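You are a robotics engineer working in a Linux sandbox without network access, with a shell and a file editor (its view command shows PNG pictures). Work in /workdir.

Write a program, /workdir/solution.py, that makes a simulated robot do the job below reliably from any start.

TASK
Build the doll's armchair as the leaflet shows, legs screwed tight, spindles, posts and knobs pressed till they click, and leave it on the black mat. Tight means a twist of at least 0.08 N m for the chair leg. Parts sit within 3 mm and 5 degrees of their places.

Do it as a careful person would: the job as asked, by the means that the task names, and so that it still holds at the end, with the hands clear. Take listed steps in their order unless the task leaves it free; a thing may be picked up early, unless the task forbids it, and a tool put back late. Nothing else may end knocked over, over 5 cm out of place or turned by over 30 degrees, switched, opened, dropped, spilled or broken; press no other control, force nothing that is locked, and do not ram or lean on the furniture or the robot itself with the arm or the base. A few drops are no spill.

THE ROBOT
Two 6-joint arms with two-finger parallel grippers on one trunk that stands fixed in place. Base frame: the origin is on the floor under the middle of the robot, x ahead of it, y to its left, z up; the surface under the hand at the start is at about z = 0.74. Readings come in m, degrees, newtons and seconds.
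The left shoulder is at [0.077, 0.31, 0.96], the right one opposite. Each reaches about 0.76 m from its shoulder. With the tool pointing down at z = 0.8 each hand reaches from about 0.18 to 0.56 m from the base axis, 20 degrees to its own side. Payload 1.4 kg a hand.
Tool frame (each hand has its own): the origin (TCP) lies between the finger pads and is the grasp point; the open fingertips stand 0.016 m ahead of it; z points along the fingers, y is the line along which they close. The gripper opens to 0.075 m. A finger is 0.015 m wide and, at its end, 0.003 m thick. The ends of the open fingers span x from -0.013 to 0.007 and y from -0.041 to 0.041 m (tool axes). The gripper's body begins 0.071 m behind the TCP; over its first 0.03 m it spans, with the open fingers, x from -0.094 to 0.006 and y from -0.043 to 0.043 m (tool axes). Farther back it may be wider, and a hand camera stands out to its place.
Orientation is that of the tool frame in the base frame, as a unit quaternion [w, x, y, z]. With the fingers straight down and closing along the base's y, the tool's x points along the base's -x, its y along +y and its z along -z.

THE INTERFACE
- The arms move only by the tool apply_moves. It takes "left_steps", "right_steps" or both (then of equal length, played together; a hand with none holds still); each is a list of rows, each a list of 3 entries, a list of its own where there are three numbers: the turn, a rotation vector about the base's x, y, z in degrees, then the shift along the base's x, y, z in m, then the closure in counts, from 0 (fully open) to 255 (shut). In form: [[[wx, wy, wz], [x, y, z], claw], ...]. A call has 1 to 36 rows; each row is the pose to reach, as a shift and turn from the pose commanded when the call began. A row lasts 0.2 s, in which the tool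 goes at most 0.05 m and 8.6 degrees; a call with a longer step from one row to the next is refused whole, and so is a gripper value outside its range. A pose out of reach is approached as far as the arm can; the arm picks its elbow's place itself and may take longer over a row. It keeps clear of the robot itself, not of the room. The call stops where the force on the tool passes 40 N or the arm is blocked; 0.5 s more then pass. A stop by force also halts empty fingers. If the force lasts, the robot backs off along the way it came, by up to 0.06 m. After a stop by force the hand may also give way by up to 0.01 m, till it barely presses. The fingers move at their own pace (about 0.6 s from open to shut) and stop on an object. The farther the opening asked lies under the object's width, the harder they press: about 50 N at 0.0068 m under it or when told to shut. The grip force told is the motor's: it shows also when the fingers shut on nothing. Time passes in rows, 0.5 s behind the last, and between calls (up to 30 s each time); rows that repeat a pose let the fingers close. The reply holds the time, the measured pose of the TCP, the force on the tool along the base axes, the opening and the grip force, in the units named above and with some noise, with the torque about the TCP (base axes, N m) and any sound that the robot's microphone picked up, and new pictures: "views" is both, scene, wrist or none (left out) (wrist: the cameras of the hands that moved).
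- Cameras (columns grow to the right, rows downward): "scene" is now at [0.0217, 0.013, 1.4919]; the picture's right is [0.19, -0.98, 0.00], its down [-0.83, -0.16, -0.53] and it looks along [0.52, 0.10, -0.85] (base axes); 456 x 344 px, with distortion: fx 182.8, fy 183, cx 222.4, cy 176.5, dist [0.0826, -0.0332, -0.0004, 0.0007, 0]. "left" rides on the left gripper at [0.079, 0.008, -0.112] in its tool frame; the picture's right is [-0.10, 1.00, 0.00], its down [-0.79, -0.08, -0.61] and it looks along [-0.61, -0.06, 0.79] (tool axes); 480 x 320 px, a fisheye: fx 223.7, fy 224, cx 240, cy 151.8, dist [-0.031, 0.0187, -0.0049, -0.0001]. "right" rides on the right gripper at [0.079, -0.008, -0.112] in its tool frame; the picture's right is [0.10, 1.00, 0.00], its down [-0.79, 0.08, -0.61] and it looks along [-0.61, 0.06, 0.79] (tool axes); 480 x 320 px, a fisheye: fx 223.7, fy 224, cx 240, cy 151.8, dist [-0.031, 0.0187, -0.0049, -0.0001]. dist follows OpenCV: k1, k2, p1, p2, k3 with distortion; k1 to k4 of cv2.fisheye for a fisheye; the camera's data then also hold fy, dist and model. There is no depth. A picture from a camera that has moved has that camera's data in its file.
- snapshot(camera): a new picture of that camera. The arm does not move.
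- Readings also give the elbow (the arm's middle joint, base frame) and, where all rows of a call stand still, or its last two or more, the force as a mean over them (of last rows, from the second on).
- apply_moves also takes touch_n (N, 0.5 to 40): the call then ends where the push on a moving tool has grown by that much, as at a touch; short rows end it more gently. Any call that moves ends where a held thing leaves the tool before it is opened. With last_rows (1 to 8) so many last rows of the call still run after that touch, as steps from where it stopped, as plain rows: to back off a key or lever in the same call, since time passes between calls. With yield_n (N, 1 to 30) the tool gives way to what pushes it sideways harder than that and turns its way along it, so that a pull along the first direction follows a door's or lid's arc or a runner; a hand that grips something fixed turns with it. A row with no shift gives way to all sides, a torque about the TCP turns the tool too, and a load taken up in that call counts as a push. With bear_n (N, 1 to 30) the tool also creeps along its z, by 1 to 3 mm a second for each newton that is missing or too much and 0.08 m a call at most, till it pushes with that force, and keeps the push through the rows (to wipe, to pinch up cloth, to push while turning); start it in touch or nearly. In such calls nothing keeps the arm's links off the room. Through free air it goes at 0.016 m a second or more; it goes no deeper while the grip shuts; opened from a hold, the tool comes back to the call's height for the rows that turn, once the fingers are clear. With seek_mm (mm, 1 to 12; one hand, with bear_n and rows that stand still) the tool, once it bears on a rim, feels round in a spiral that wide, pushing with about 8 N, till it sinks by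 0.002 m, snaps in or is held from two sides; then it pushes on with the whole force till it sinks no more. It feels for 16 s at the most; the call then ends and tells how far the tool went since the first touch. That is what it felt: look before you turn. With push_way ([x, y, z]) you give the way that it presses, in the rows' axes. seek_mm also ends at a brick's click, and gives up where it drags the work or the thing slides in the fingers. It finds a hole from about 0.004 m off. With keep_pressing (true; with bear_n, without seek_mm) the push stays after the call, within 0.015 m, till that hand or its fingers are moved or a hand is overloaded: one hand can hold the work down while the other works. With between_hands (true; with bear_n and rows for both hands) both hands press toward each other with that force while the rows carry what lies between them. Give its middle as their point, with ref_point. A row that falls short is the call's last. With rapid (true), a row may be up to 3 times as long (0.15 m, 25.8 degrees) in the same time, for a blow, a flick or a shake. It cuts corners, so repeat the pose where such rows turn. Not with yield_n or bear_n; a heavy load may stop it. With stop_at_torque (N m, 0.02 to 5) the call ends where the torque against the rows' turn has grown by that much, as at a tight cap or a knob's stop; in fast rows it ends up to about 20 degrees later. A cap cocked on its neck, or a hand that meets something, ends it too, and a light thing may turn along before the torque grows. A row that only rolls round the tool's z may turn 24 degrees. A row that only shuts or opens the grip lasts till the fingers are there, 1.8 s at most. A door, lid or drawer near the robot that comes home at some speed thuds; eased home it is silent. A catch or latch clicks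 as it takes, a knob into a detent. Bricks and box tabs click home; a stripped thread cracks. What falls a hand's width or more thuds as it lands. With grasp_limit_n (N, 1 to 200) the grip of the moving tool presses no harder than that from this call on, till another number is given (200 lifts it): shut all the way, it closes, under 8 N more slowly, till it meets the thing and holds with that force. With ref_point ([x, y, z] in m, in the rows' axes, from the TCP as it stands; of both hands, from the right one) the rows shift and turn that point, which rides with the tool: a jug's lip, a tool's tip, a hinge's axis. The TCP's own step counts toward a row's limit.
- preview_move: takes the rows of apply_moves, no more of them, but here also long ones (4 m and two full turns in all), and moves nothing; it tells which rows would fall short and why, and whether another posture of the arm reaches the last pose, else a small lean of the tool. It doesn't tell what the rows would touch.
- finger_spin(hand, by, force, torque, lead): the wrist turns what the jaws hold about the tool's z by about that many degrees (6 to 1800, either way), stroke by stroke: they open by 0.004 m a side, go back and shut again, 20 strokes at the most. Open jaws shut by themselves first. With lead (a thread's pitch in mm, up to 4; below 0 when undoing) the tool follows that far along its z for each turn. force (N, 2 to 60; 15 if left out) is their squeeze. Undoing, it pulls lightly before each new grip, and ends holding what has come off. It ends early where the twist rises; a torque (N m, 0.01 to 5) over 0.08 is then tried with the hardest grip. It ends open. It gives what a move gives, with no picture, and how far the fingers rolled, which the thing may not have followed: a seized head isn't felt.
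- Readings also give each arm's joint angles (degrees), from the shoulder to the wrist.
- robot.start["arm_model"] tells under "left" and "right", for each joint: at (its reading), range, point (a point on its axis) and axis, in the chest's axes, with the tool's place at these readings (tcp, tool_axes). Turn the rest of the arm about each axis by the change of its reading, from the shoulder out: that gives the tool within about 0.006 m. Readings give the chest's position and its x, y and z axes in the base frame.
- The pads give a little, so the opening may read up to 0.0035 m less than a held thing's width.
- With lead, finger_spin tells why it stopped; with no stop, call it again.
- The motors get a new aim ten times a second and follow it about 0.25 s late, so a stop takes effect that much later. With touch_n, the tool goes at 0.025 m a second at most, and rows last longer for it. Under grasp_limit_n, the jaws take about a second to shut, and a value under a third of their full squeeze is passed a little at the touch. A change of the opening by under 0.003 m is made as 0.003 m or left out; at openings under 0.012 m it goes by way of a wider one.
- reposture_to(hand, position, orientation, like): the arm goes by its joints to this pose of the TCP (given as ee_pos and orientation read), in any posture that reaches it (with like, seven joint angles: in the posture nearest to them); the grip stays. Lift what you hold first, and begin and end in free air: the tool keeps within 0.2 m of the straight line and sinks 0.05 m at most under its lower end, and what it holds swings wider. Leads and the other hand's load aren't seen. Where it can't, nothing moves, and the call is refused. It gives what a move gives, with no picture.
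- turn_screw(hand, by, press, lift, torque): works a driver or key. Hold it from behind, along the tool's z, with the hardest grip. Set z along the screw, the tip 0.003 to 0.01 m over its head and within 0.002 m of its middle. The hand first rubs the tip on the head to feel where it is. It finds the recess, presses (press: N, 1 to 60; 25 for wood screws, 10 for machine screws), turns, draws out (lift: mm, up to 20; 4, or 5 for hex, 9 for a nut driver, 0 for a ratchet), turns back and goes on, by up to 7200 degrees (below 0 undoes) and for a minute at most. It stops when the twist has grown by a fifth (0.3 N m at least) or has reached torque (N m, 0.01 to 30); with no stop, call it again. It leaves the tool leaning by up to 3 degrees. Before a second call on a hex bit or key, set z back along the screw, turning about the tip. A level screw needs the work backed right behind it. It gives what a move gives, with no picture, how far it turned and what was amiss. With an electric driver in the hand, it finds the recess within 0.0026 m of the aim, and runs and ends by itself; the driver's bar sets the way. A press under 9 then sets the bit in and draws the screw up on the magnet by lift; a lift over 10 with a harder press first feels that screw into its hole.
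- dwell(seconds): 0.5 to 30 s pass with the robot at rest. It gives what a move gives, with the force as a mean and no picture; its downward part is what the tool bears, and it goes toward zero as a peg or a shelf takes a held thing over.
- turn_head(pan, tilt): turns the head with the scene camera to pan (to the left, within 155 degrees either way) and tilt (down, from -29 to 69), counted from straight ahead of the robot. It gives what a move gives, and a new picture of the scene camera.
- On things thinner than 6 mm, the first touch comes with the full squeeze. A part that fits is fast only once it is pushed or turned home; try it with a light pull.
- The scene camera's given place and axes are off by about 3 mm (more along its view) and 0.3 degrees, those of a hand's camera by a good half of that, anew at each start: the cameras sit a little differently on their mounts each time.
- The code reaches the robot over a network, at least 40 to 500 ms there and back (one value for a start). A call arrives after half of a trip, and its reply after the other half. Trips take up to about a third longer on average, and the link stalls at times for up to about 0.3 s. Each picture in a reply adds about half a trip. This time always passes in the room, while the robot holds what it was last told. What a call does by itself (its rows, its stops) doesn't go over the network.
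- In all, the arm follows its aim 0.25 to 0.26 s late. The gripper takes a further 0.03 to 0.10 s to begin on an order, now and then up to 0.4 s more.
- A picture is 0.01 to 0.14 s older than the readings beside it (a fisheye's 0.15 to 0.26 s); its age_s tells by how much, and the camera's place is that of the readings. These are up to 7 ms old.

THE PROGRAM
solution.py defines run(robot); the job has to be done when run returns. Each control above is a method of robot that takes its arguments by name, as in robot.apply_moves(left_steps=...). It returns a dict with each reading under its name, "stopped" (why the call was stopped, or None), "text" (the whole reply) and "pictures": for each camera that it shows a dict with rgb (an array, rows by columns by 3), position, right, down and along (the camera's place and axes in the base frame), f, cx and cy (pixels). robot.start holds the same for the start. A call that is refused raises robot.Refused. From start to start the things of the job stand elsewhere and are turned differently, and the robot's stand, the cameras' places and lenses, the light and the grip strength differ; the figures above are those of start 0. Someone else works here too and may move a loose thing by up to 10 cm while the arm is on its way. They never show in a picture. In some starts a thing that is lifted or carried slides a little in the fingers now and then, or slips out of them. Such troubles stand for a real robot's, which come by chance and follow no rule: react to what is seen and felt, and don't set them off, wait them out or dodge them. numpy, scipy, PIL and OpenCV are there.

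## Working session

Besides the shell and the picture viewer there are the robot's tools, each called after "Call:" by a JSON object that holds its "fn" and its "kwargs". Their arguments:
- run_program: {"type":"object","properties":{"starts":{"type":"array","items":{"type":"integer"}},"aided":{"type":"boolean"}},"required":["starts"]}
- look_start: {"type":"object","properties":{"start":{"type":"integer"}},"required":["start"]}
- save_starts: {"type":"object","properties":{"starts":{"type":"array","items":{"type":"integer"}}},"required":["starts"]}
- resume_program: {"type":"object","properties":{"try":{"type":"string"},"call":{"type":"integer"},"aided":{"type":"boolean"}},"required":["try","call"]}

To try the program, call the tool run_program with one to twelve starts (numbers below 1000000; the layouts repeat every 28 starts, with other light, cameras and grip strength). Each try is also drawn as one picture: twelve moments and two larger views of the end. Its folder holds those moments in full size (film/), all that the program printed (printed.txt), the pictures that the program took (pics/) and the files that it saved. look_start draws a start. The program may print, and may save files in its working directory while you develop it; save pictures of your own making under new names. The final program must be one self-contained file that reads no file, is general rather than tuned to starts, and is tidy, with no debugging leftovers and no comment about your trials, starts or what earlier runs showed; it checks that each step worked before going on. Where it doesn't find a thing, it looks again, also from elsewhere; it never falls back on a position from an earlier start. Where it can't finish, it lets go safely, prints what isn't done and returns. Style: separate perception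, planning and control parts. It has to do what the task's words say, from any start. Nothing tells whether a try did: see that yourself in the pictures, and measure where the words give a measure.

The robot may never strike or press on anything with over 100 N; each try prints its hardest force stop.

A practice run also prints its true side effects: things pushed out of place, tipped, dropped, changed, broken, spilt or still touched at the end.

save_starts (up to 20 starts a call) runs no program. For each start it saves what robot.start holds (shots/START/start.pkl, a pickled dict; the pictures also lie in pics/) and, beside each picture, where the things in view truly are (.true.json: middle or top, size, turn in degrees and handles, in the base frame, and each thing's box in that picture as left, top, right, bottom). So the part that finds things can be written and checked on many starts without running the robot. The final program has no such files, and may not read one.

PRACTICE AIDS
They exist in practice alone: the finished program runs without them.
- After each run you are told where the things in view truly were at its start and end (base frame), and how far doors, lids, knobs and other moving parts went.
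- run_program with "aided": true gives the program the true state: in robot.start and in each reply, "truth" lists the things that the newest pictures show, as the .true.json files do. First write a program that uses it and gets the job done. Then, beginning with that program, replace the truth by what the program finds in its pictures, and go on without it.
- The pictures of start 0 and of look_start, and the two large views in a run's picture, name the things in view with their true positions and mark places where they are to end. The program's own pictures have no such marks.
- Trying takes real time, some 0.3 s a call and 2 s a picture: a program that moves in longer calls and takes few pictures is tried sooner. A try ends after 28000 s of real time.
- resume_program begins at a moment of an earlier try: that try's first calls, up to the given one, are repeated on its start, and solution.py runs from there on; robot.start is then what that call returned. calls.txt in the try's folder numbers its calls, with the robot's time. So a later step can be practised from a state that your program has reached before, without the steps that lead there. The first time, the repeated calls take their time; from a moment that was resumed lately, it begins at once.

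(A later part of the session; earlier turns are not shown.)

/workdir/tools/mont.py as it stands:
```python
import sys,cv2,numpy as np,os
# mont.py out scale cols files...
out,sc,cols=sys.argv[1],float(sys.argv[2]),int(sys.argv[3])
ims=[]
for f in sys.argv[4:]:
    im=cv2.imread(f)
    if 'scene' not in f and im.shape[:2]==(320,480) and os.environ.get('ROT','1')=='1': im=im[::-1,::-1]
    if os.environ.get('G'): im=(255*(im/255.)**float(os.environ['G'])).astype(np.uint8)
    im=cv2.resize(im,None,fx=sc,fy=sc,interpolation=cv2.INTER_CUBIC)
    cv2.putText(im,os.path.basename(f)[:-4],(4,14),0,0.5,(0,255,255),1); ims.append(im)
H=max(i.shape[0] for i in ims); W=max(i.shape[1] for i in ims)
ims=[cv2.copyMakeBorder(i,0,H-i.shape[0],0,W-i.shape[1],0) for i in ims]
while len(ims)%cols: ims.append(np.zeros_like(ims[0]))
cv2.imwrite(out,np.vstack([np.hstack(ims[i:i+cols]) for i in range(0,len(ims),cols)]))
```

```bash
cd /workdir && cat tools/lib.py tools/draw.py tools/ctl.py t5.py
```

```text
import pickle,time,glob,sys,os
for f in ('a_geometry','c_vision','d_kinematics'): exec(open(f'/workdir/src/{f}.py').read())
exec(open('/workdir/tools/draw.py').read())
np.set_printoptions(precision=4, suppress=True, linewidth=200)
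def hand_pose(r,h): return pose(r[h+'_ee_pos'],Rotation.from_quat(np.roll(r[h+'_orientation'],-1)).as_matrix())
def rectify(v,o,ex,ey,xr,yr,res=0.00025,grid=0.01,label=''):
    xs=np.arange(xr[0],xr[1],res); ys=np.arange(yr[1],yr[0],-res)
    P=vec(o)+xs[None,:,None]*vec(ex)+ys[:,None,None]*vec(ey)
    im=cv2.remap(v.rgb,v.project(P).astype(np.float32),None,cv2.INTER_CUBIC)
    im=np.ascontiguousarray((255*(np.clip(im[...,::-1],0,255)/255.)**0.7).astype(np.uint8)); ov=im.copy()
    for x in np.arange(math.ceil(xr[0]/grid),xr[1]/grid)*grid:
        u=int(round((x-xr[0])/res)); cv2.line(ov,(u,0),(u,len(ys)),(255,255,255)); cv2.putText(im,'%.0f'%(x*1e3),(u-8,10),0,0.33,(0,255,255))
    for y in np.arange(math.ceil(yr[0]/grid),yr[1]/grid)*grid:
        u=int(round((yr[1]-y)/res)); cv2.line(ov,(0,u),(len(xs),u),(255,255,255)); cv2.putText(im,'%.0f'%(y*1e3),(0,u+3),0,0.33,(0,255,255))
    cv2.putText(im,label,(30,25),0,0.45,(0,0,255))
    return cv2.addWeighted(im,0.8,ov,0.2,0)
def side(v,foot,zr,w=0.02,res=0.00025,label=''):
    d=vec(foot)-v.position; ex=unit(vec(d[1],-d[0],0)); return rectify(v,foot,ex,(0,0,1),(-w,w),zr,res,0.01,label)
from scipy.spatial import cKDTree
def calibrate(P,free,build,iters=6,sig=2.0,verbose=True):
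    """P: dict of params (mm). build(P)-> list of (frames,sighting); frames persist between builds."""
    P0=dict(P)
    for it in range(iters):
        H=np.eye(len(free))/sig**2; g=np.array([(P0[k]-P[k])/sig**2 for k in free]); tot=[]
        base=build(P)
        for frames,s in base:
            if frames:
                saved=[f.doubt for f in frames]; 
                for f in frames:
                    if not hasattr(f,'d0'): f.d0=f.doubt
                    f.doubt=f.d0*(1 if it==0 else 0.4)
                fit(frames,[s],3)
        outs=[Outline(*s,pitch=3) for _,s in base]
        cols=[[] for _ in base]
        for k in free:
            Q=dict(P); Q[k]+=0.01
            for n,(frames,s) in enumerate(build(Q)):
                o=outs[n]
                if not len(o.points): cols[n].append(np.zeros(0)); continue
                pts=np.vstack([carry(t.T,p) for t in s[1] for sh in t.shapes for p,_ in sh.outline(carry(inverse(t.T),s[0].position),3/s[0].focal[0])])
                d,j=cKDTree(pts).query(o.points)
                cols[n].append(np.where(d<5e-5,((s[0].project(pts[j])-o.pixels)*o.normals).sum(1)/0.01,0))
        for n,(frames,s) in enumerate(base):
            o=outs[n]
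            if not len(o.points): continue
            m,e=o.edges(4); sg=max(0.6,1.8-0.4*it); w=m*np.exp(-.5*(e/sg)**2); w/=w.sum(1,keepdims=True)+.15
            W=w.sum(1); r=(w*e).sum(1)/(W+1e-9); Jp=np.array(cols[n]).T; tot.append((W.sum(),(W*r*r).sum(),len(W)))
            if frames:
                Jf=np.hstack([b@f.d0 for b,f in zip(o.jacobian(frames),frames)]); A=Jf.T@(Jf*W[:,None])+np.eye(Jf.shape[1]); B=Jf.T@(Jp*W[:,None])
                H+=Jp.T@(Jp*W[:,None])-B.T@np.linalg.solve(A,B); g+=Jp.T@(W*r)-B.T@np.linalg.solve(A,Jf.T@(W*r))
            else: H+=Jp.T@(Jp*W[:,None]); g+=Jp.T@(W*r)
        d=np.linalg.solve(H,g)
        for k,x in zip(free,d): P[k]+=x
        t=np.sum(tot,0); print(it,'share %.3f rms %.3f'%(t[0]/t[2],(t[1]/t[0])**.5))
    sd=np.sqrt(np.diag(np.linalg.inv(H)))
    if verbose: print(', '.join('%s=%.2f(%.2f)'%(k,P[k],s) for k,s in zip(free,sd)))
    return outs
def draw(o,sc=2,up=True,gamma=0.75):
    v=o.view; im=(255*(v.rgb[...,::-1]/255.)**gamma).astype(np.uint8)
    im=cv2.resize(im,None,fx=sc,fy=sc,interpolation=cv2.INTER_CUBIC)
    if len(o.pixels):
        m,e=o.edges(2); good=np.minimum(2*m*(np.abs(e)<1),1).max(1)
        for u,g in zip(o.pixels,good):
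            c=tuple(np.round((u+.5)*sc-.5).astype(int)); cv2.circle(im,c,1,(0,255,255) if g>0.5 else (255,0,255),-1)
    return np.ascontiguousarray(im[::-1,::-1]) if v.fisheye and up else im
def sheet(ims,path,cols=2):
    ims=list(ims)
    H=max(i.shape[0] for i in ims); W=max(i.shape[1] for i in ims)
    ims=[cv2.copyMakeBorder(i,0,H-i.shape[0],0,W-i.shape[1],0) for i in ims]
    while len(ims)%cols: ims.append(np.zeros_like(ims[0]))
    cv2.imwrite(path,np.vstack([np.hstack(ims[i:i+cols]) for i in range(0,len(ims),cols)]))
import pickle,time
np.set_printoptions(precision=4, suppress=True, linewidth=200)
def hand_pose(r,h): return pose(r[h+'_ee_pos'],Rotation.from_quat(np.roll(r[h+'_orientation'],-1)).as_matrix())
class Bot:
    def __init__(s,robot):
        s.r=robot; s.last=robot.start; s.log=[]; s.n=0; s.t0=time.time()
        s.cmd={h:hand_pose(s.last,h) for h in('left','right')}
        s.claw={'left':0,'right':0}; s.L={h:Linkage(h) for h in s.cmd}
        s.rec('start',{},robot.start)
    def rec(s,name,kw,r):
        s.log.append((name,kw,dict(r),dict(s.cmd)))
    def save(s):
        pickle.dump(s.log,open('log.pkl','wb'))
    def call(s,name,**kw):
        r=getattr(s.r,name)(**kw)
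        if 'left_ee_pos' in r: s.last=r
        s.n+=1; s.rec(name,kw,r); return r
    def show(s,h):
        r=s.last; H=hand_pose(r,h); C=s.cmd[h]; qc=s.L[h].joints(C); q=s.L[h].joints_read(r[h+'_joint angles'])
        print(s.n,h[0],'t',r['time_s'],'w%.0f'%(time.time()-s.t0),origin(C).round(3),'e',((origin(H)-origin(C))*1e3).round(1),'dq',None if qc is None else (q-qc).round(1),'F',r.get(h+'_mean force',r[h+'_wrist_force']),'w',r[h+'_gripper_width'],r['stopped'] or '')
    def path(s,h,Ts,claw=None,v=0.03,w=7,hold=0,**kw):
        if claw is not None: s.claw[h]=claw
        C=s.cmd[h]; rows=[]; A=C
        for B in Ts:
            d,a=gap(A,B); n=max(1,math.ceil(max(d/v,a/w)))
            for i in range(1,n+1):
                T=blend(A,B,i/n)
                if s.L[h].leeway(T)<0: print('UNREACHABLE',origin(T),s.L[h].joints(T))
                rows.append([rotvec_of(T[:3,:3]@C[:3,:3].T).tolist(),(origin(T)-origin(C)).tolist(),int(s.claw[h])])
            A=B
        rows+=[rows[-1]]*hold
        s.cmd[h]=Ts[-1]
        r=s.call('apply_moves',**{h+'_steps':rows},**kw); s.show(h); return r
    def go(s,h,T=None,**kw): return s.path(h,[s.cmd[h] if T is None else T],**kw)
    def by(s,h,x=0,y=0,z=0,**kw): return s.go(h,shift(x,y,z)@s.cmd[h],**kw)
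exec(open('tools/lib.py').read())
PIXEL_ORIGIN=float(os.environ.get('PO',-0.5)); EDGE_NOISE=1.0
TINTS=dict(bench=(-0.3,0.2),mat=(-0.05,-0.1),maple=(0.12,0.35),rack=(0.2,0.45),cherry=(0.45,0.3),walnut=(0.35,0.3),robot=(-0.03,-0.05),steel=(0,0))
def finger(s):
    tip=[(5,0,16),(5,2.9,16),(-5.3,0,16),(-5.3,2.9,16),(-13.3,0,7.7),(-13.3,3.9,7.7),(5,-.5,-8),(5,6.9,-8),(-23,-.5,-4),(-23,6.9,-8)]
    mid=[(5,-.5,-8),(5,6.9,-8),(-22,-.5,-8),(-22,6.9,-8),(5,3.3,-50.7),(5,24.5,-50.7),(-65,3.3,-50.7),(-65,24.5,-50.7)]
    base=mid[-4:]+[(x,y,-71) for x in (5,-90) for y in (3.3,25)]
    return [Solid(vec(c)*(1,s,1)/1000,'robot') for c in (tip,mid,base)]
FI={1:finger(1),-1:finger(-1)}
BODY=[Solid(vec([(x,y,z) for x in (-94,4) for y in (-41,41) for z in (-110,-63)])/1000,'robot')]
P=dict(lx=110,ly=255,lw=52,ll=224,lh=26,px=110,py=-260,pw=44,pl=186,ph=20,sx=0,sy=-235,sw=36,sl=126,sh=20,
 fy=84,fx=63,fc=72,by=80.3,bx=65,bc=70,st=18,ux=56,uy=64,ux2=56,uy2=64,ur=2.5,dx=-1,dy=0,dyaw=0,
 legp=56,spp=45.5,pp=48.3,
 ah=14,al=63.5,aw=15,aw2=13,af=6,ac=6,h1=-46,h2=50,r1=4.7,r2=6.8,ax=-53,ay=177.5,aa=-40,
 cl=80,cw=10,cc=3,ch=26,chx=66,chr=4.3,cx=-183,cy=-71,ca=-99)
prof=dict(leg=[(0,12),(18,12),(20,11.5),(24,7.5),(28,10),(30,10),(33,8.5),(42,10.3),(52,11.2),(60,11),(72,8.8),(83,6.8),(86,8.2),(100,6.3)],
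 sp=[(0,4),(12,4.5),(22,5.5),(28,4.7),(45,6),(60,6.6),(72,6),(90,4.6),(97,5.4),(104,4.7),(125,3.9),(143,3),(156,3)],
 lo=[(0,5),(12,5),(12.01,9),(16,9),(18,6.5),(28,8.5),(36,9),(44,8.6),(56,6.3),(62,9),(66,9)],tall=[(66.01,6.5),(146,6.3),(146.01,4),(184,4)],short=[(66.01,4.5),(82,4.5)])
for n,pr in prof.items():
    for i,(z,r) in enumerate(pr): P[f'{n}{i}']=r
def station(P):
    p=type('p',(),P); M=shift(.43,-.012,.74); at=lambda x,y,z=0,a=0:M@shift(x/1e3,y/1e3,z/1e3)@turn(z=a)
    pr={n:[(z,P[f'{n}{i}']) for i,(z,r) in enumerate(q)] for n,q in prof.items()}
    th=[Thing('mat',[Board(oblong(250,250),0,2,'mat')],M),
     Thing('lr',[Board(oblong(p.lw,p.ll),0,p.lh,'rack')],at(p.lx,p.ly)),Thing('pr',[Board(oblong(p.pw,p.pl),0,p.ph,'rack')],at(p.px,p.py)),Thing('sr',[Board(oblong(p.sw,p.sl),0,p.sh,'rack')],at(p.sx,p.sy)),
     Thing('seat',[Board(mirrored([(-75,p.fc),(-p.fx,p.fy),(p.bx,p.by),(75,p.bc)]),0,p.st,'cherry')]+[Turning([(0,p.ur),(11,p.ur)],'steel',(x,y,p.st)) for x,y in mirrored([(-p.ux,p.uy),(p.ux2,p.uy2)])],at(p.dx,p.dy,2,p.dyaw))]
    th+=[Thing('leg',[Turning(pr['leg'],'maple')],at(p.lx,p.ly+p.legp*(i-1.5),6)) for i in range(4)]
    th+=[Thing('sp',[Turning(pr['sp'],'walnut')],at(p.sx,p.sy+p.spp*(i-1),8)) for i in range(3)]
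    th+=[Thing('po',[Turning(pr['lo']+pr['tall' if i<2 else 'short'],'maple')],at(p.px,p.py+p.pp*(i-1.5),8)) for i in range(4)]
    th+=[Thing('arm',[Board(mirrored([(-p.al,p.af),(-p.al+9,p.aw),(p.al-7,p.aw2),(p.al,p.ac)]),0,p.ah,'cherry',[(p.h1,0,p.r1,(1,)),(p.h2,0,p.r2,(1,))])],at(p.ax,p.ay,0,p.aa)),
      Thing('crest',[Board(mirrored([(-p.cl,p.cw-p.cc),(-p.cl+p.cc,p.cw),(p.cl-p.cc,p.cw),(p.cl,p.cw-p.cc)]),0,p.ch,'cherry',[(-p.chx,0,p.chr,(1,)),(p.chx,0,p.chr,(1,))])],at(p.cx,p.cy,0,p.ca))]
    return th,[Thing('bench',[Board(oblong(620,880),-20,0,'bench')],shift(.53,-.012,.74))]
views=[]
for run,use in (('004',(7,8,9,10,11,12,14,15,16,17,18,19,20,24)),('005',(60,63,67,69,83))):
  log=pickle.load(open(f'runs/{run}_start0/log.pkl','rb'))
  for i in use:
    r=log[i][2]; h='left' if 'left' in r['pictures'] else 'right'
    H=hand_pose(r,h); pic=r['pictures'][h]
    hand=Frame(H@(turn(1.5,-2.7,-2) if h=='left' else turn(.45,-.8,2.8)),spread(1.3,1.3,.004,.004))
    M=inverse(H)@View.reported(pic)
    v=View(pic,shift(.0015,.0015,.001)@M if h=='left' else M,parent=hand); w=r[h+'_gripper_width']
    views.append((hand,v,[Thing('f',FI[s],shift(y=s*w/2),parent=hand) for s in (1,-1)]+[Thing('b',BODY,np.eye(4),parent=hand)],run,i,h,H,r))
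def build(P):
    th,bg=station(P); return [([hand],(v,th if run=='004' else th[:-2]+th[-1:],th+bg+g)) for hand,v,g,run,*_ in views]
free=[k for k in P if k not in('sp0','lo0','lo1','leg0')]
outs=calibrate(P,free,build,6)
for hand,v,g,run,i,h,H,r in views: print(run,i,h,((hand.position-origin(H))*1e3).round(1),rotvec_of((inverse(H)@hand.T)[:3,:3]).round(2),Linkage(h).joints(H).round(0),(Linkage(h).joints(hand.T)-Linkage(h).joints(H)).round(2))
sheet([draw(outs[i]) for i in (1,3,8,10,15,16)],'view/a.png')
```

View /workdir/start0/pics/000_scene.png

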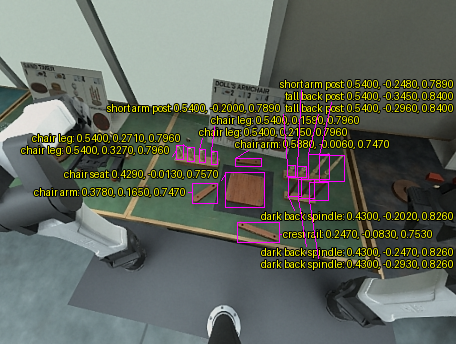

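```bash
cd /workdir && ls pics start0 start0/pics runs/005_start0 runs/005_start0/film shots/3 shots/3/pics; cat shots/3/pics/*scene.true.json | head -c 5000; cat runs/005_start0/printed.txt | tail -30
```

```text
pics:

runs/005_start0:
calls.txt
film
film.png
log.pkl
pics
printed.txt
solution.py

runs/005_start0/film:
00_0s.png
01_11s.png
02_22s.png
03_33s.png
04_45s.png
05_60s.png
06_80s.png
07_92s.png
08_105s.png
09_117s.png
10_131s.png
11_141s.png

shots/3:
pics
start.pkl

shots/3/pics:
000_left.json
000_left.png
000_left.true.json
000_right.json
000_right.png
000_right.true.json
000_scene.json
000_scene.png
000_scene.true.json

start0:
pics

start0/pics:
000_left.json
000_left.png
000_right.json
000_right.png
000_scene.json
000_scene.png
{"time_s": 0.0, "things": [{"name": "black mat", "top": [0.43, -0.012, 0.742], "size": [0.25, 0.25], "yaw": -90.0}, {"name": "chair seat", "centre": [0.42, -0.006, 0.757], "size": [0.168, 0.15, 0.029], "yaw": 94.0, "tilt": 180, "foot_top_z": [0.742, 0.771], "box": [190, 169, 234, 208]}, {"name": "chair arm", "centre": [0.388, 0.298, 0.747], "size": [0.03, 0.127, 0.014], "yaw": 114.0, "tilt": 0, "foot_top_z": [0.74, 0.754], "box": [124, 189, 143, 218]}, {"name": "chair arm", "centre": [0.351, 0.179, 0.747], "size": [0.03, 0.127, 0.014], "yaw": 131.0, "tilt": 0, "foot_top_z": [0.74, 0.754], "box": [152, 196, 178, 221]}, {"name": "crest rail", "centre": [0.358, -0.37, 0.753], "size": [0.16, 0.02, 0.026], "yaw": -111.0, "tilt": 0, "foot_top_z": [0.74, 0.766], "box": [282, 183, 326, 199]}, {"name": "chair leg", "centre": [0.54, 0.327, 0.796], "size": [0.024, 0.024, 0.1], "yaw": 90.0, "tilt": 180, "foot_top_z": [0.746, 0.846], "box": [118, 155, 131, 171]}, {"name": "chair leg", "centre": [0.54, 0.271, 0.796], "size": [0.024, 0.024, 0.1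], "yaw": 90.0, "tilt": 180, "foot_top_z": [0.746, 0.846], "box": [134, 154, 145, 169]}, {"name": "chair leg", "centre": [0.54, 0.215, 0.796], "size": [0.024, 0.024, 0.1], "yaw": 90.0, "tilt": 180, "foot_top_z": [0.746, 0.846], "box": [148, 153, 159, 168]}, {"name": "chair leg", "centre": [0.54, 0.159, 0.796], "size": [0.024, 0.024, 0.1], "yaw": 90.0, "tilt": 180, "foot_top_z": [0.746, 0.846], "box": [163, 152, 173, 167]}, {"name": "dark back spindle", "centre": [0.43, -0.202, 0.826], "size": [0.014, 0.014, 0.156], "yaw": -90.0, "tilt": 0, "foot_top_z": [0.748, 0.904], "box": [257, 158, 265, 180]}, {"name": "dark back spindle", "centre": [0.43, -0.247, 0.826], "size": [0.014, 0.014, 0.156], "yaw": -90.0, "tilt": 0, "foot_top_z": [0.748, 0.904], "box": [268, 156, 278, 179]}, {"name": "dark back spindle", "centre": [0.43, -0.293, 0.826], "size": [0.014, 0.014, 0.156], "yaw": -90.0, "tilt": 0, "foot_top_z": [0.748, 0.904], "box": [279, 156, 291, 178]}, {"name": "tall back post", "centre": [0.54, -0.296, 0.84], "size": [0.018, 0.018, 0.184], "yaw": -90.0, "tilt": 0, "foot_top_z": [0.748, 0.932], "box": [272, 126, 285, 157]}, {"name": "tall back post", "centre": [0.54, -0.345, 0.84], "size": [0.018, 0.018, 0.184], "yaw": -90.0, "tilt": 0, "foot_top_z": [0.748, 0.932], "box": [283, 125, 298, 156]}, {"name": "short arm post", "centre": [0.54, -0.2, 0.789], "size": [0.018, 0.018, 0.082], "yaw": -90.0, "tilt": 0, "foot_top_z": [0.748, 0.83], "box": [250, 147, 257, 159]}, {"name": "short arm post", "centre": [0.54, -0.248, 0.789], "size": [0.018, 0.018, 0.082], "yaw": -90.0, "tilt": 0, "foot_top_z": [0.748, 0.83], "box": [262, 146, 268, 158]}]}chest axes: [[1.0, 0.0, 0.0], [0.0, 1.0, 0.0], [0.0, 0.0, 1.0]]
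head pan, tilt: [10.9, 58.0]
stopped in row 2 (left hand): the force on the tool changed by as much as was asked; the commanded pose now lies on the row's line, as far along as the tool got
85 l t 134.6 w150 [0.37  0.32  0.715] e [ 3.6  0.  41.3] dq [-0.  -6.7 -0.8  6.8  0.   0.1] F [-0.14, 0.08, 0.17] w 0.0 
86 l t 137.5 w153 [0.37  0.32  0.715] e [ 3.5  0.1 41. ] dq [-0.  -6.7 -0.8  6.8  0.   0.1] F [-3.61, -0.14, 12.98] w 0.0 
time_s: 137.5
left_ee_pos: [0.3735, 0.3201, 0.756]
left_orientation: [0.006, 0.001, 1.0, 0.001]
left_wrist_force: [-5.0, -0.5, 16.3]
left_mean force: [-3.61, -0.14, 12.98]
left_ft_torque: [0.0, -0.1, 0.0]
left_gripper_width: 0.0
left_finger_force: 36.5
left_joint angles: [-3.2, 36.0, 0.0, 112.2, 31.1, 90.0, -3.3]
left_elbow: [0.235, 0.31, 1.1731]
right_ee_pos: [0.3053, -0.2991, 0.97]
right_orientation: [0.264, 0.002, 0.965, -0.003]
right_wrist_force: [-0.2, -0.4, 0.4]
right_mean force: [-0.05, 0.01, 0.19]
right_ft_torque: [0.01, -0.02, -0.02]
right_gripper_width: 0.075
right_finger_force: 0.1
right_joint angles: [0.6, -24.9, 0.0, 128.7, 45.7, 90.6, 0.5]
right_elbow: [-0.031, -0.3011, 1.1989]
left joints allow a turn about the tool's z of: [120.0, -120.0]
chest position: [0.0001, -0.0003, 0.96]
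chest axes: [[1.0, 0.0, 0.0002], [0.0, 1.0, 0.0002], [-0.0002, -0.0002, 1.0]]
head pan, tilt: [10.9, 58.0]
87 l t 138.8 w154 [0.37  0.32  0.715] e [ 3.5  0.1 41. ] dq [-0.  -6.7 -0.8  6.8  0.   0.1] F [-4.89, -0.31, 16.26] w 0.0 
88 l t 140.6 w156 [0.37  0.32  0.775] e [ 0.3  0.4 13.6] dq [ 0.1 -2.  -0.7  2.5  0.   0.1] F [-0.52, -0.25, -2.11] w 0.0 
```

```bash
cd /workdir && ls runs/004_start0/pics | head -80; cat runs/004_start0/calls.txt | cut -c1-150 | head -40; sed -i 's/for hand,v,g,run,i,h,H,r in views: print.*/for hand,v,g,run,i,h,H,r in views: print(run,i,h,((hand.position-origin(H))*1e3).round(1),rotvec_of((inverse(H)@hand.T)[:3,:3]).round(2))/' t5.py; time python3 t5.py
```

```text
000_left.json
000_left.png
000_right.json
000_right.png
000_scene.json
000_scene.png
001_left.json
001_left.png
002_left.json
002_left.png
004_left.json
004_left.png
005_left.json
005_left.png
006_left.json
006_left.png
008_left.json
008_left.png
009_left.json
009_left.png
010_left.json
010_left.png
012_left.json
012_left.png
013_left.json
013_left.png
014_left.json
014_left.png
016_left.json
016_left.png
017_left.json
017_left.png
018_left.json
018_left.png
018_scene.json
018_scene.png
019_right.json
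019_right.png
020_right.json
020_right.png
022_right.json
022_right.png
023_right.json
023_right.png
024_right.json
024_right.png
026_right.json
026_right.png
027_right.json
027_right.png
029_right.json
029_right.png
030_right.json
030_right.png
031_right.json
031_right.png
1 4.4 s apply_moves
2 6.5 s apply_moves
3 8.3 s apply_moves
4 10.4 s apply_moves
5 12.1 s apply_moves
6 14.1 s apply_moves
7 16.9 s apply_moves
8 19.4 s apply_moves
9 21.2 s apply_moves
10 23.4 s apply_moves
11 25.6 s apply_moves
12 28.2 s apply_moves
13 29.9 s apply_moves
14 32.3 s apply_moves
15 36.2 s apply_moves
16 38.5 s apply_moves
17 40.7 s apply_moves
18 42.8 s apply_moves
19 44.8 s apply_moves
20 47.2 s apply_moves
21 49.8 s apply_moves
22 51.2 s apply_moves
23 53.2 s apply_moves
24 54.9 s apply_moves
25 55.2 s preview_move
26 56.9 s dwell
0 share 0.769 rms 0.608
1 share 0.764 rms 0.432
2 share 0.746 rms 0.370
3 share 0.708 rms 0.323
4 share 0.709 rms 0.316
5 share 0.709 rms 0.313
lx=110.61(0.17), ly=256.20(0.16), lw=52.17(0.19), ll=220.72(0.35), lh=27.91(0.09), px=110.16(0.17), py=-260.44(0.16), pw=43.81(0.21), pl=188.00(0.34), ph=19.99(0.14), sx=0.21(0.15), sy=-235.27(0.12), sw=36.10(0.16), sl=127.85(0.29), sh=20.04(0.15), fy=84.12(0.11), fx=63.33(0.35), fc=71.50(0.33), by=80.04(0.12), bx=64.58(0.47), bc=69.60(0.40), st=18.23(0.08), ux=55.46(0.15), uy=63.80(0.14), ux2=58.52(0.19), uy2=64.01(0.14), ur=1.54(0.07), dx=-1.00(0.09), dy=0.26(0.07), dyaw=0.08(0.05), legp=56.28(0.08), spp=46.01(0.06), pp=48.03(0.07), ah=13.98(0.13), al=64.61(0.13), aw=15.36(0.08), aw2=12.63(0.08), af=8.16(0.37), ac=7.55(0.40), h1=-45.59(0.52), h2=49.67(0.24), r1=4.18(0.30), r2=6.04(0.15), ax=-52.98(0.15), ay=178.98(0.12), aa=-40.00(0.08), cl=80.37(0.38), cw=10.06(0.08), cc=3.86(0.43), ch=26.03(0.58), chx=64.24(0.35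), chr=4.17(0.18), cx=-182.43(0.17), cy=-69.93(0.24), ca=-99.42(0.07), leg1=11.62(1.77), leg2=11.61(1.23), leg3=6.55(0.58), leg4=9.82(0.38), leg5=10.45(0.51), leg6=6.53(0.28), leg7=9.55(0.16), leg8=11.71(0.15), leg9=11.89(0.14), leg10=9.81(0.14), leg11=7.37(0.19), leg12=9.26(0.18), leg13=6.65(0.15), sp1=4.87(0.18), sp2=5.90(0.18), sp3=4.45(0.15), sp4=6.09(0.12), sp5=6.63(0.12), sp6=6.14(0.12), sp7=4.34(0.13), sp8=5.40(0.16), sp9=4.53(0.12), sp10=3.82(0.10), sp11=3.35(0.11), sp12=2.56(0.15), lo2=8.85(0.43), lo3=9.40(0.42), lo4=8.55(0.29), lo5=8.03(0.22), lo6=9.16(0.19), lo7=8.56(0.16), lo8=6.35(0.19), lo9=8.45(0.25), lo10=8.86(0.33), tall0=5.93(0.13), tall1=6.03(0.13), tall2=4.28(0.21), tall3=3.61(0.19), short0=4.42(0.39), short1=3.47(0.22)
004 7 left [-4.3 -6.2  0.7] [ 1.61 -2.92 -2.06]
004 8 left [-3.4 -5.  -0.7] [ 2.08 -2.56 -2.25]
004 9 left [-4.4 -4.1 -0.2] [ 1.79 -2.88 -2.11]
004 10 left [ 1.2 -1.2  2.3] [ 1.6  -2.88 -1.96]
004 11 left [-0.5  0.2  8.8] [ 1.16 -2.86 -1.69]
004 12 left [3.5 7.  0.2] [-0.18 -3.43 -1.38]
004 14 left [ 0.6 11.4  4.3] [-0.81 -3.26 -1.6 ]
004 15 right [ 3.4 -0.2 -1.1] [ 1.04 -0.86  2.98]
004 16 right [ 3.6 -1.6 -1.6] [ 1.13 -1.01  3.  ]
004 17 right [1.5 0.3 0.1] [ 0.85 -0.71  2.65]
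004 18 right [1.3 0.9 0.3] [ 0.92 -0.42  2.85]
004 19 right [1.6 1.1 0.2] [ 0.91 -0.37  2.81]
004 20 right [2.3 2.1 1. ] [0.81 0.14 2.84]
004 24 right [7.4 3.3 0.3] [ 0.86 -1.66  2.91]
005 60 right [1.1 1.6 0.8] [ 0.88 -0.19  2.79]
005 63 right [2.3 0.5 1.8] [ 0.55 -0.59  2.51]
005 67 left [-2.3  2.3  8.8] [ 0.89 -3.05 -1.95]
005 69 left [-0.1  2.1  2.9] [ 0.59 -3.45 -1.95]
005 83 left [-0.9  1.7  2.4] [ 0.45 -3.51 -2.13]
real	1m50.945s
user	2m1.774s
sys	0m0.300s
```

View /workdir/runs/005_start0/film/09_117s.png

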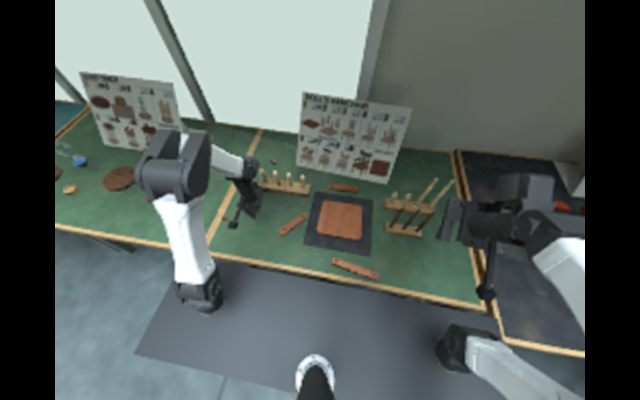

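View /workdir/view/a.png

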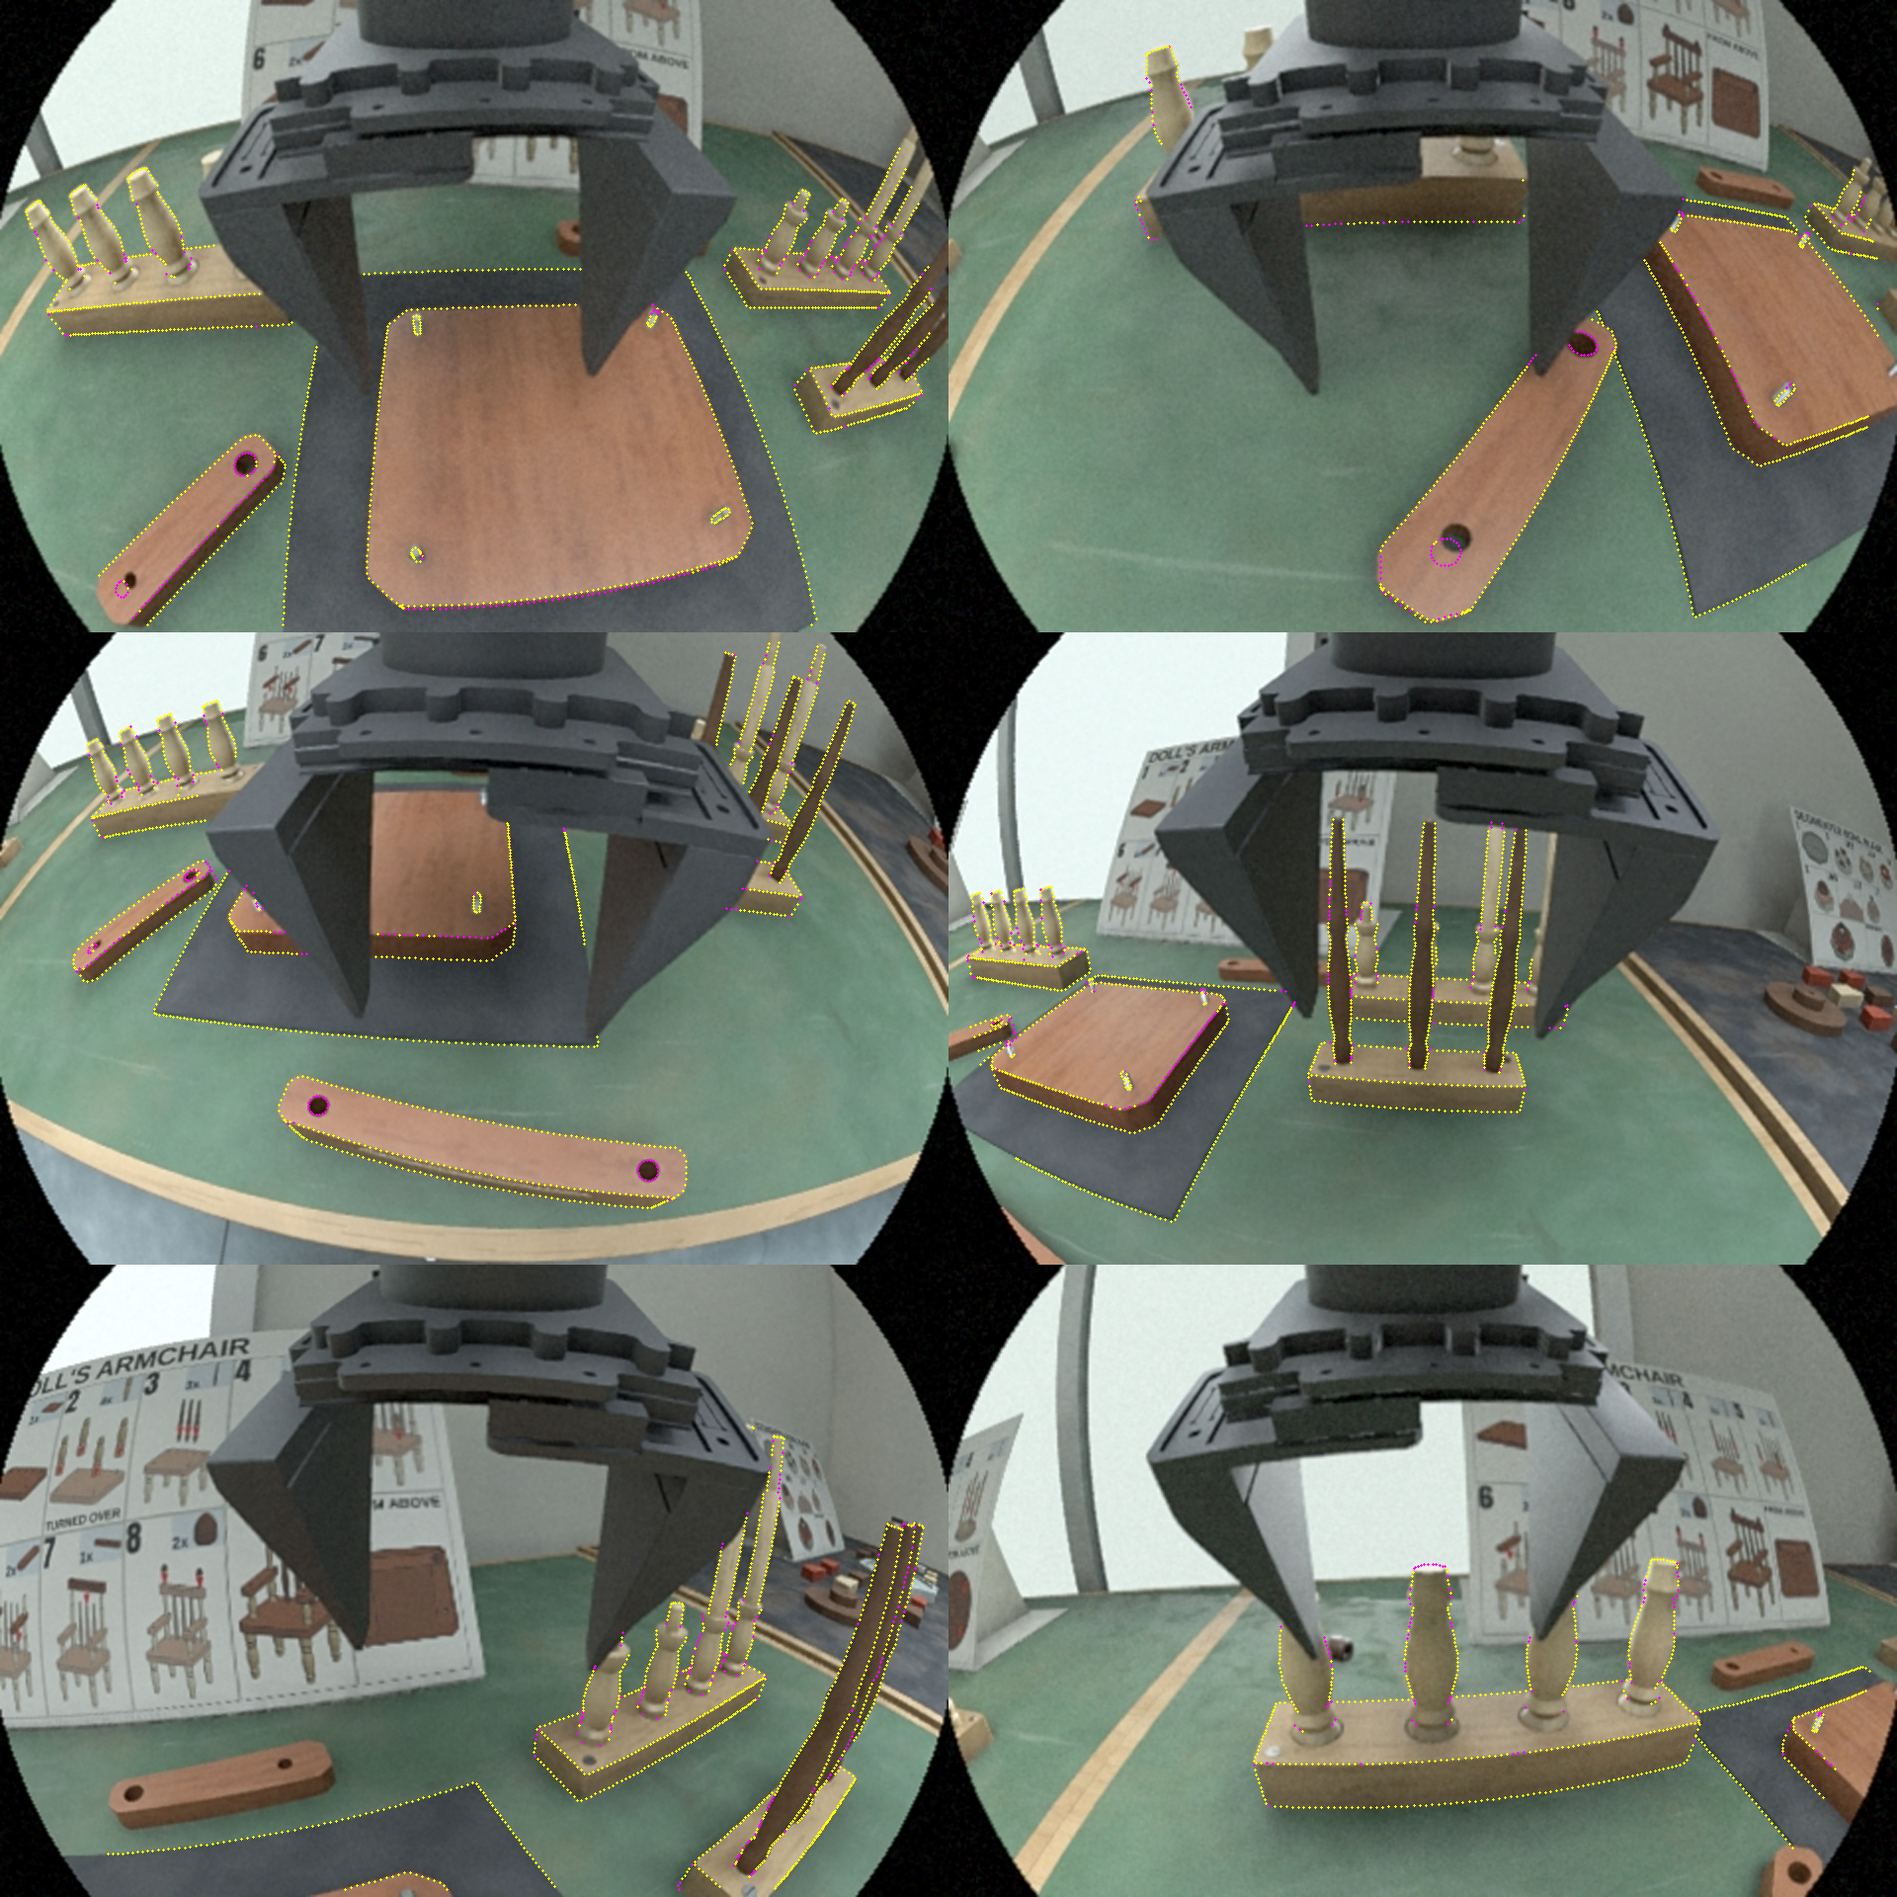

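```bash
cd /workdir && G=0.8 python3 tools/mont.py view/b.png 1 4 runs/004_start0/pics/00[124568]_left.png runs/004_start0/pics/01[02]_left.png runs/004_start0/pics/02[0236]_right.png
```

```text
(no output)
```

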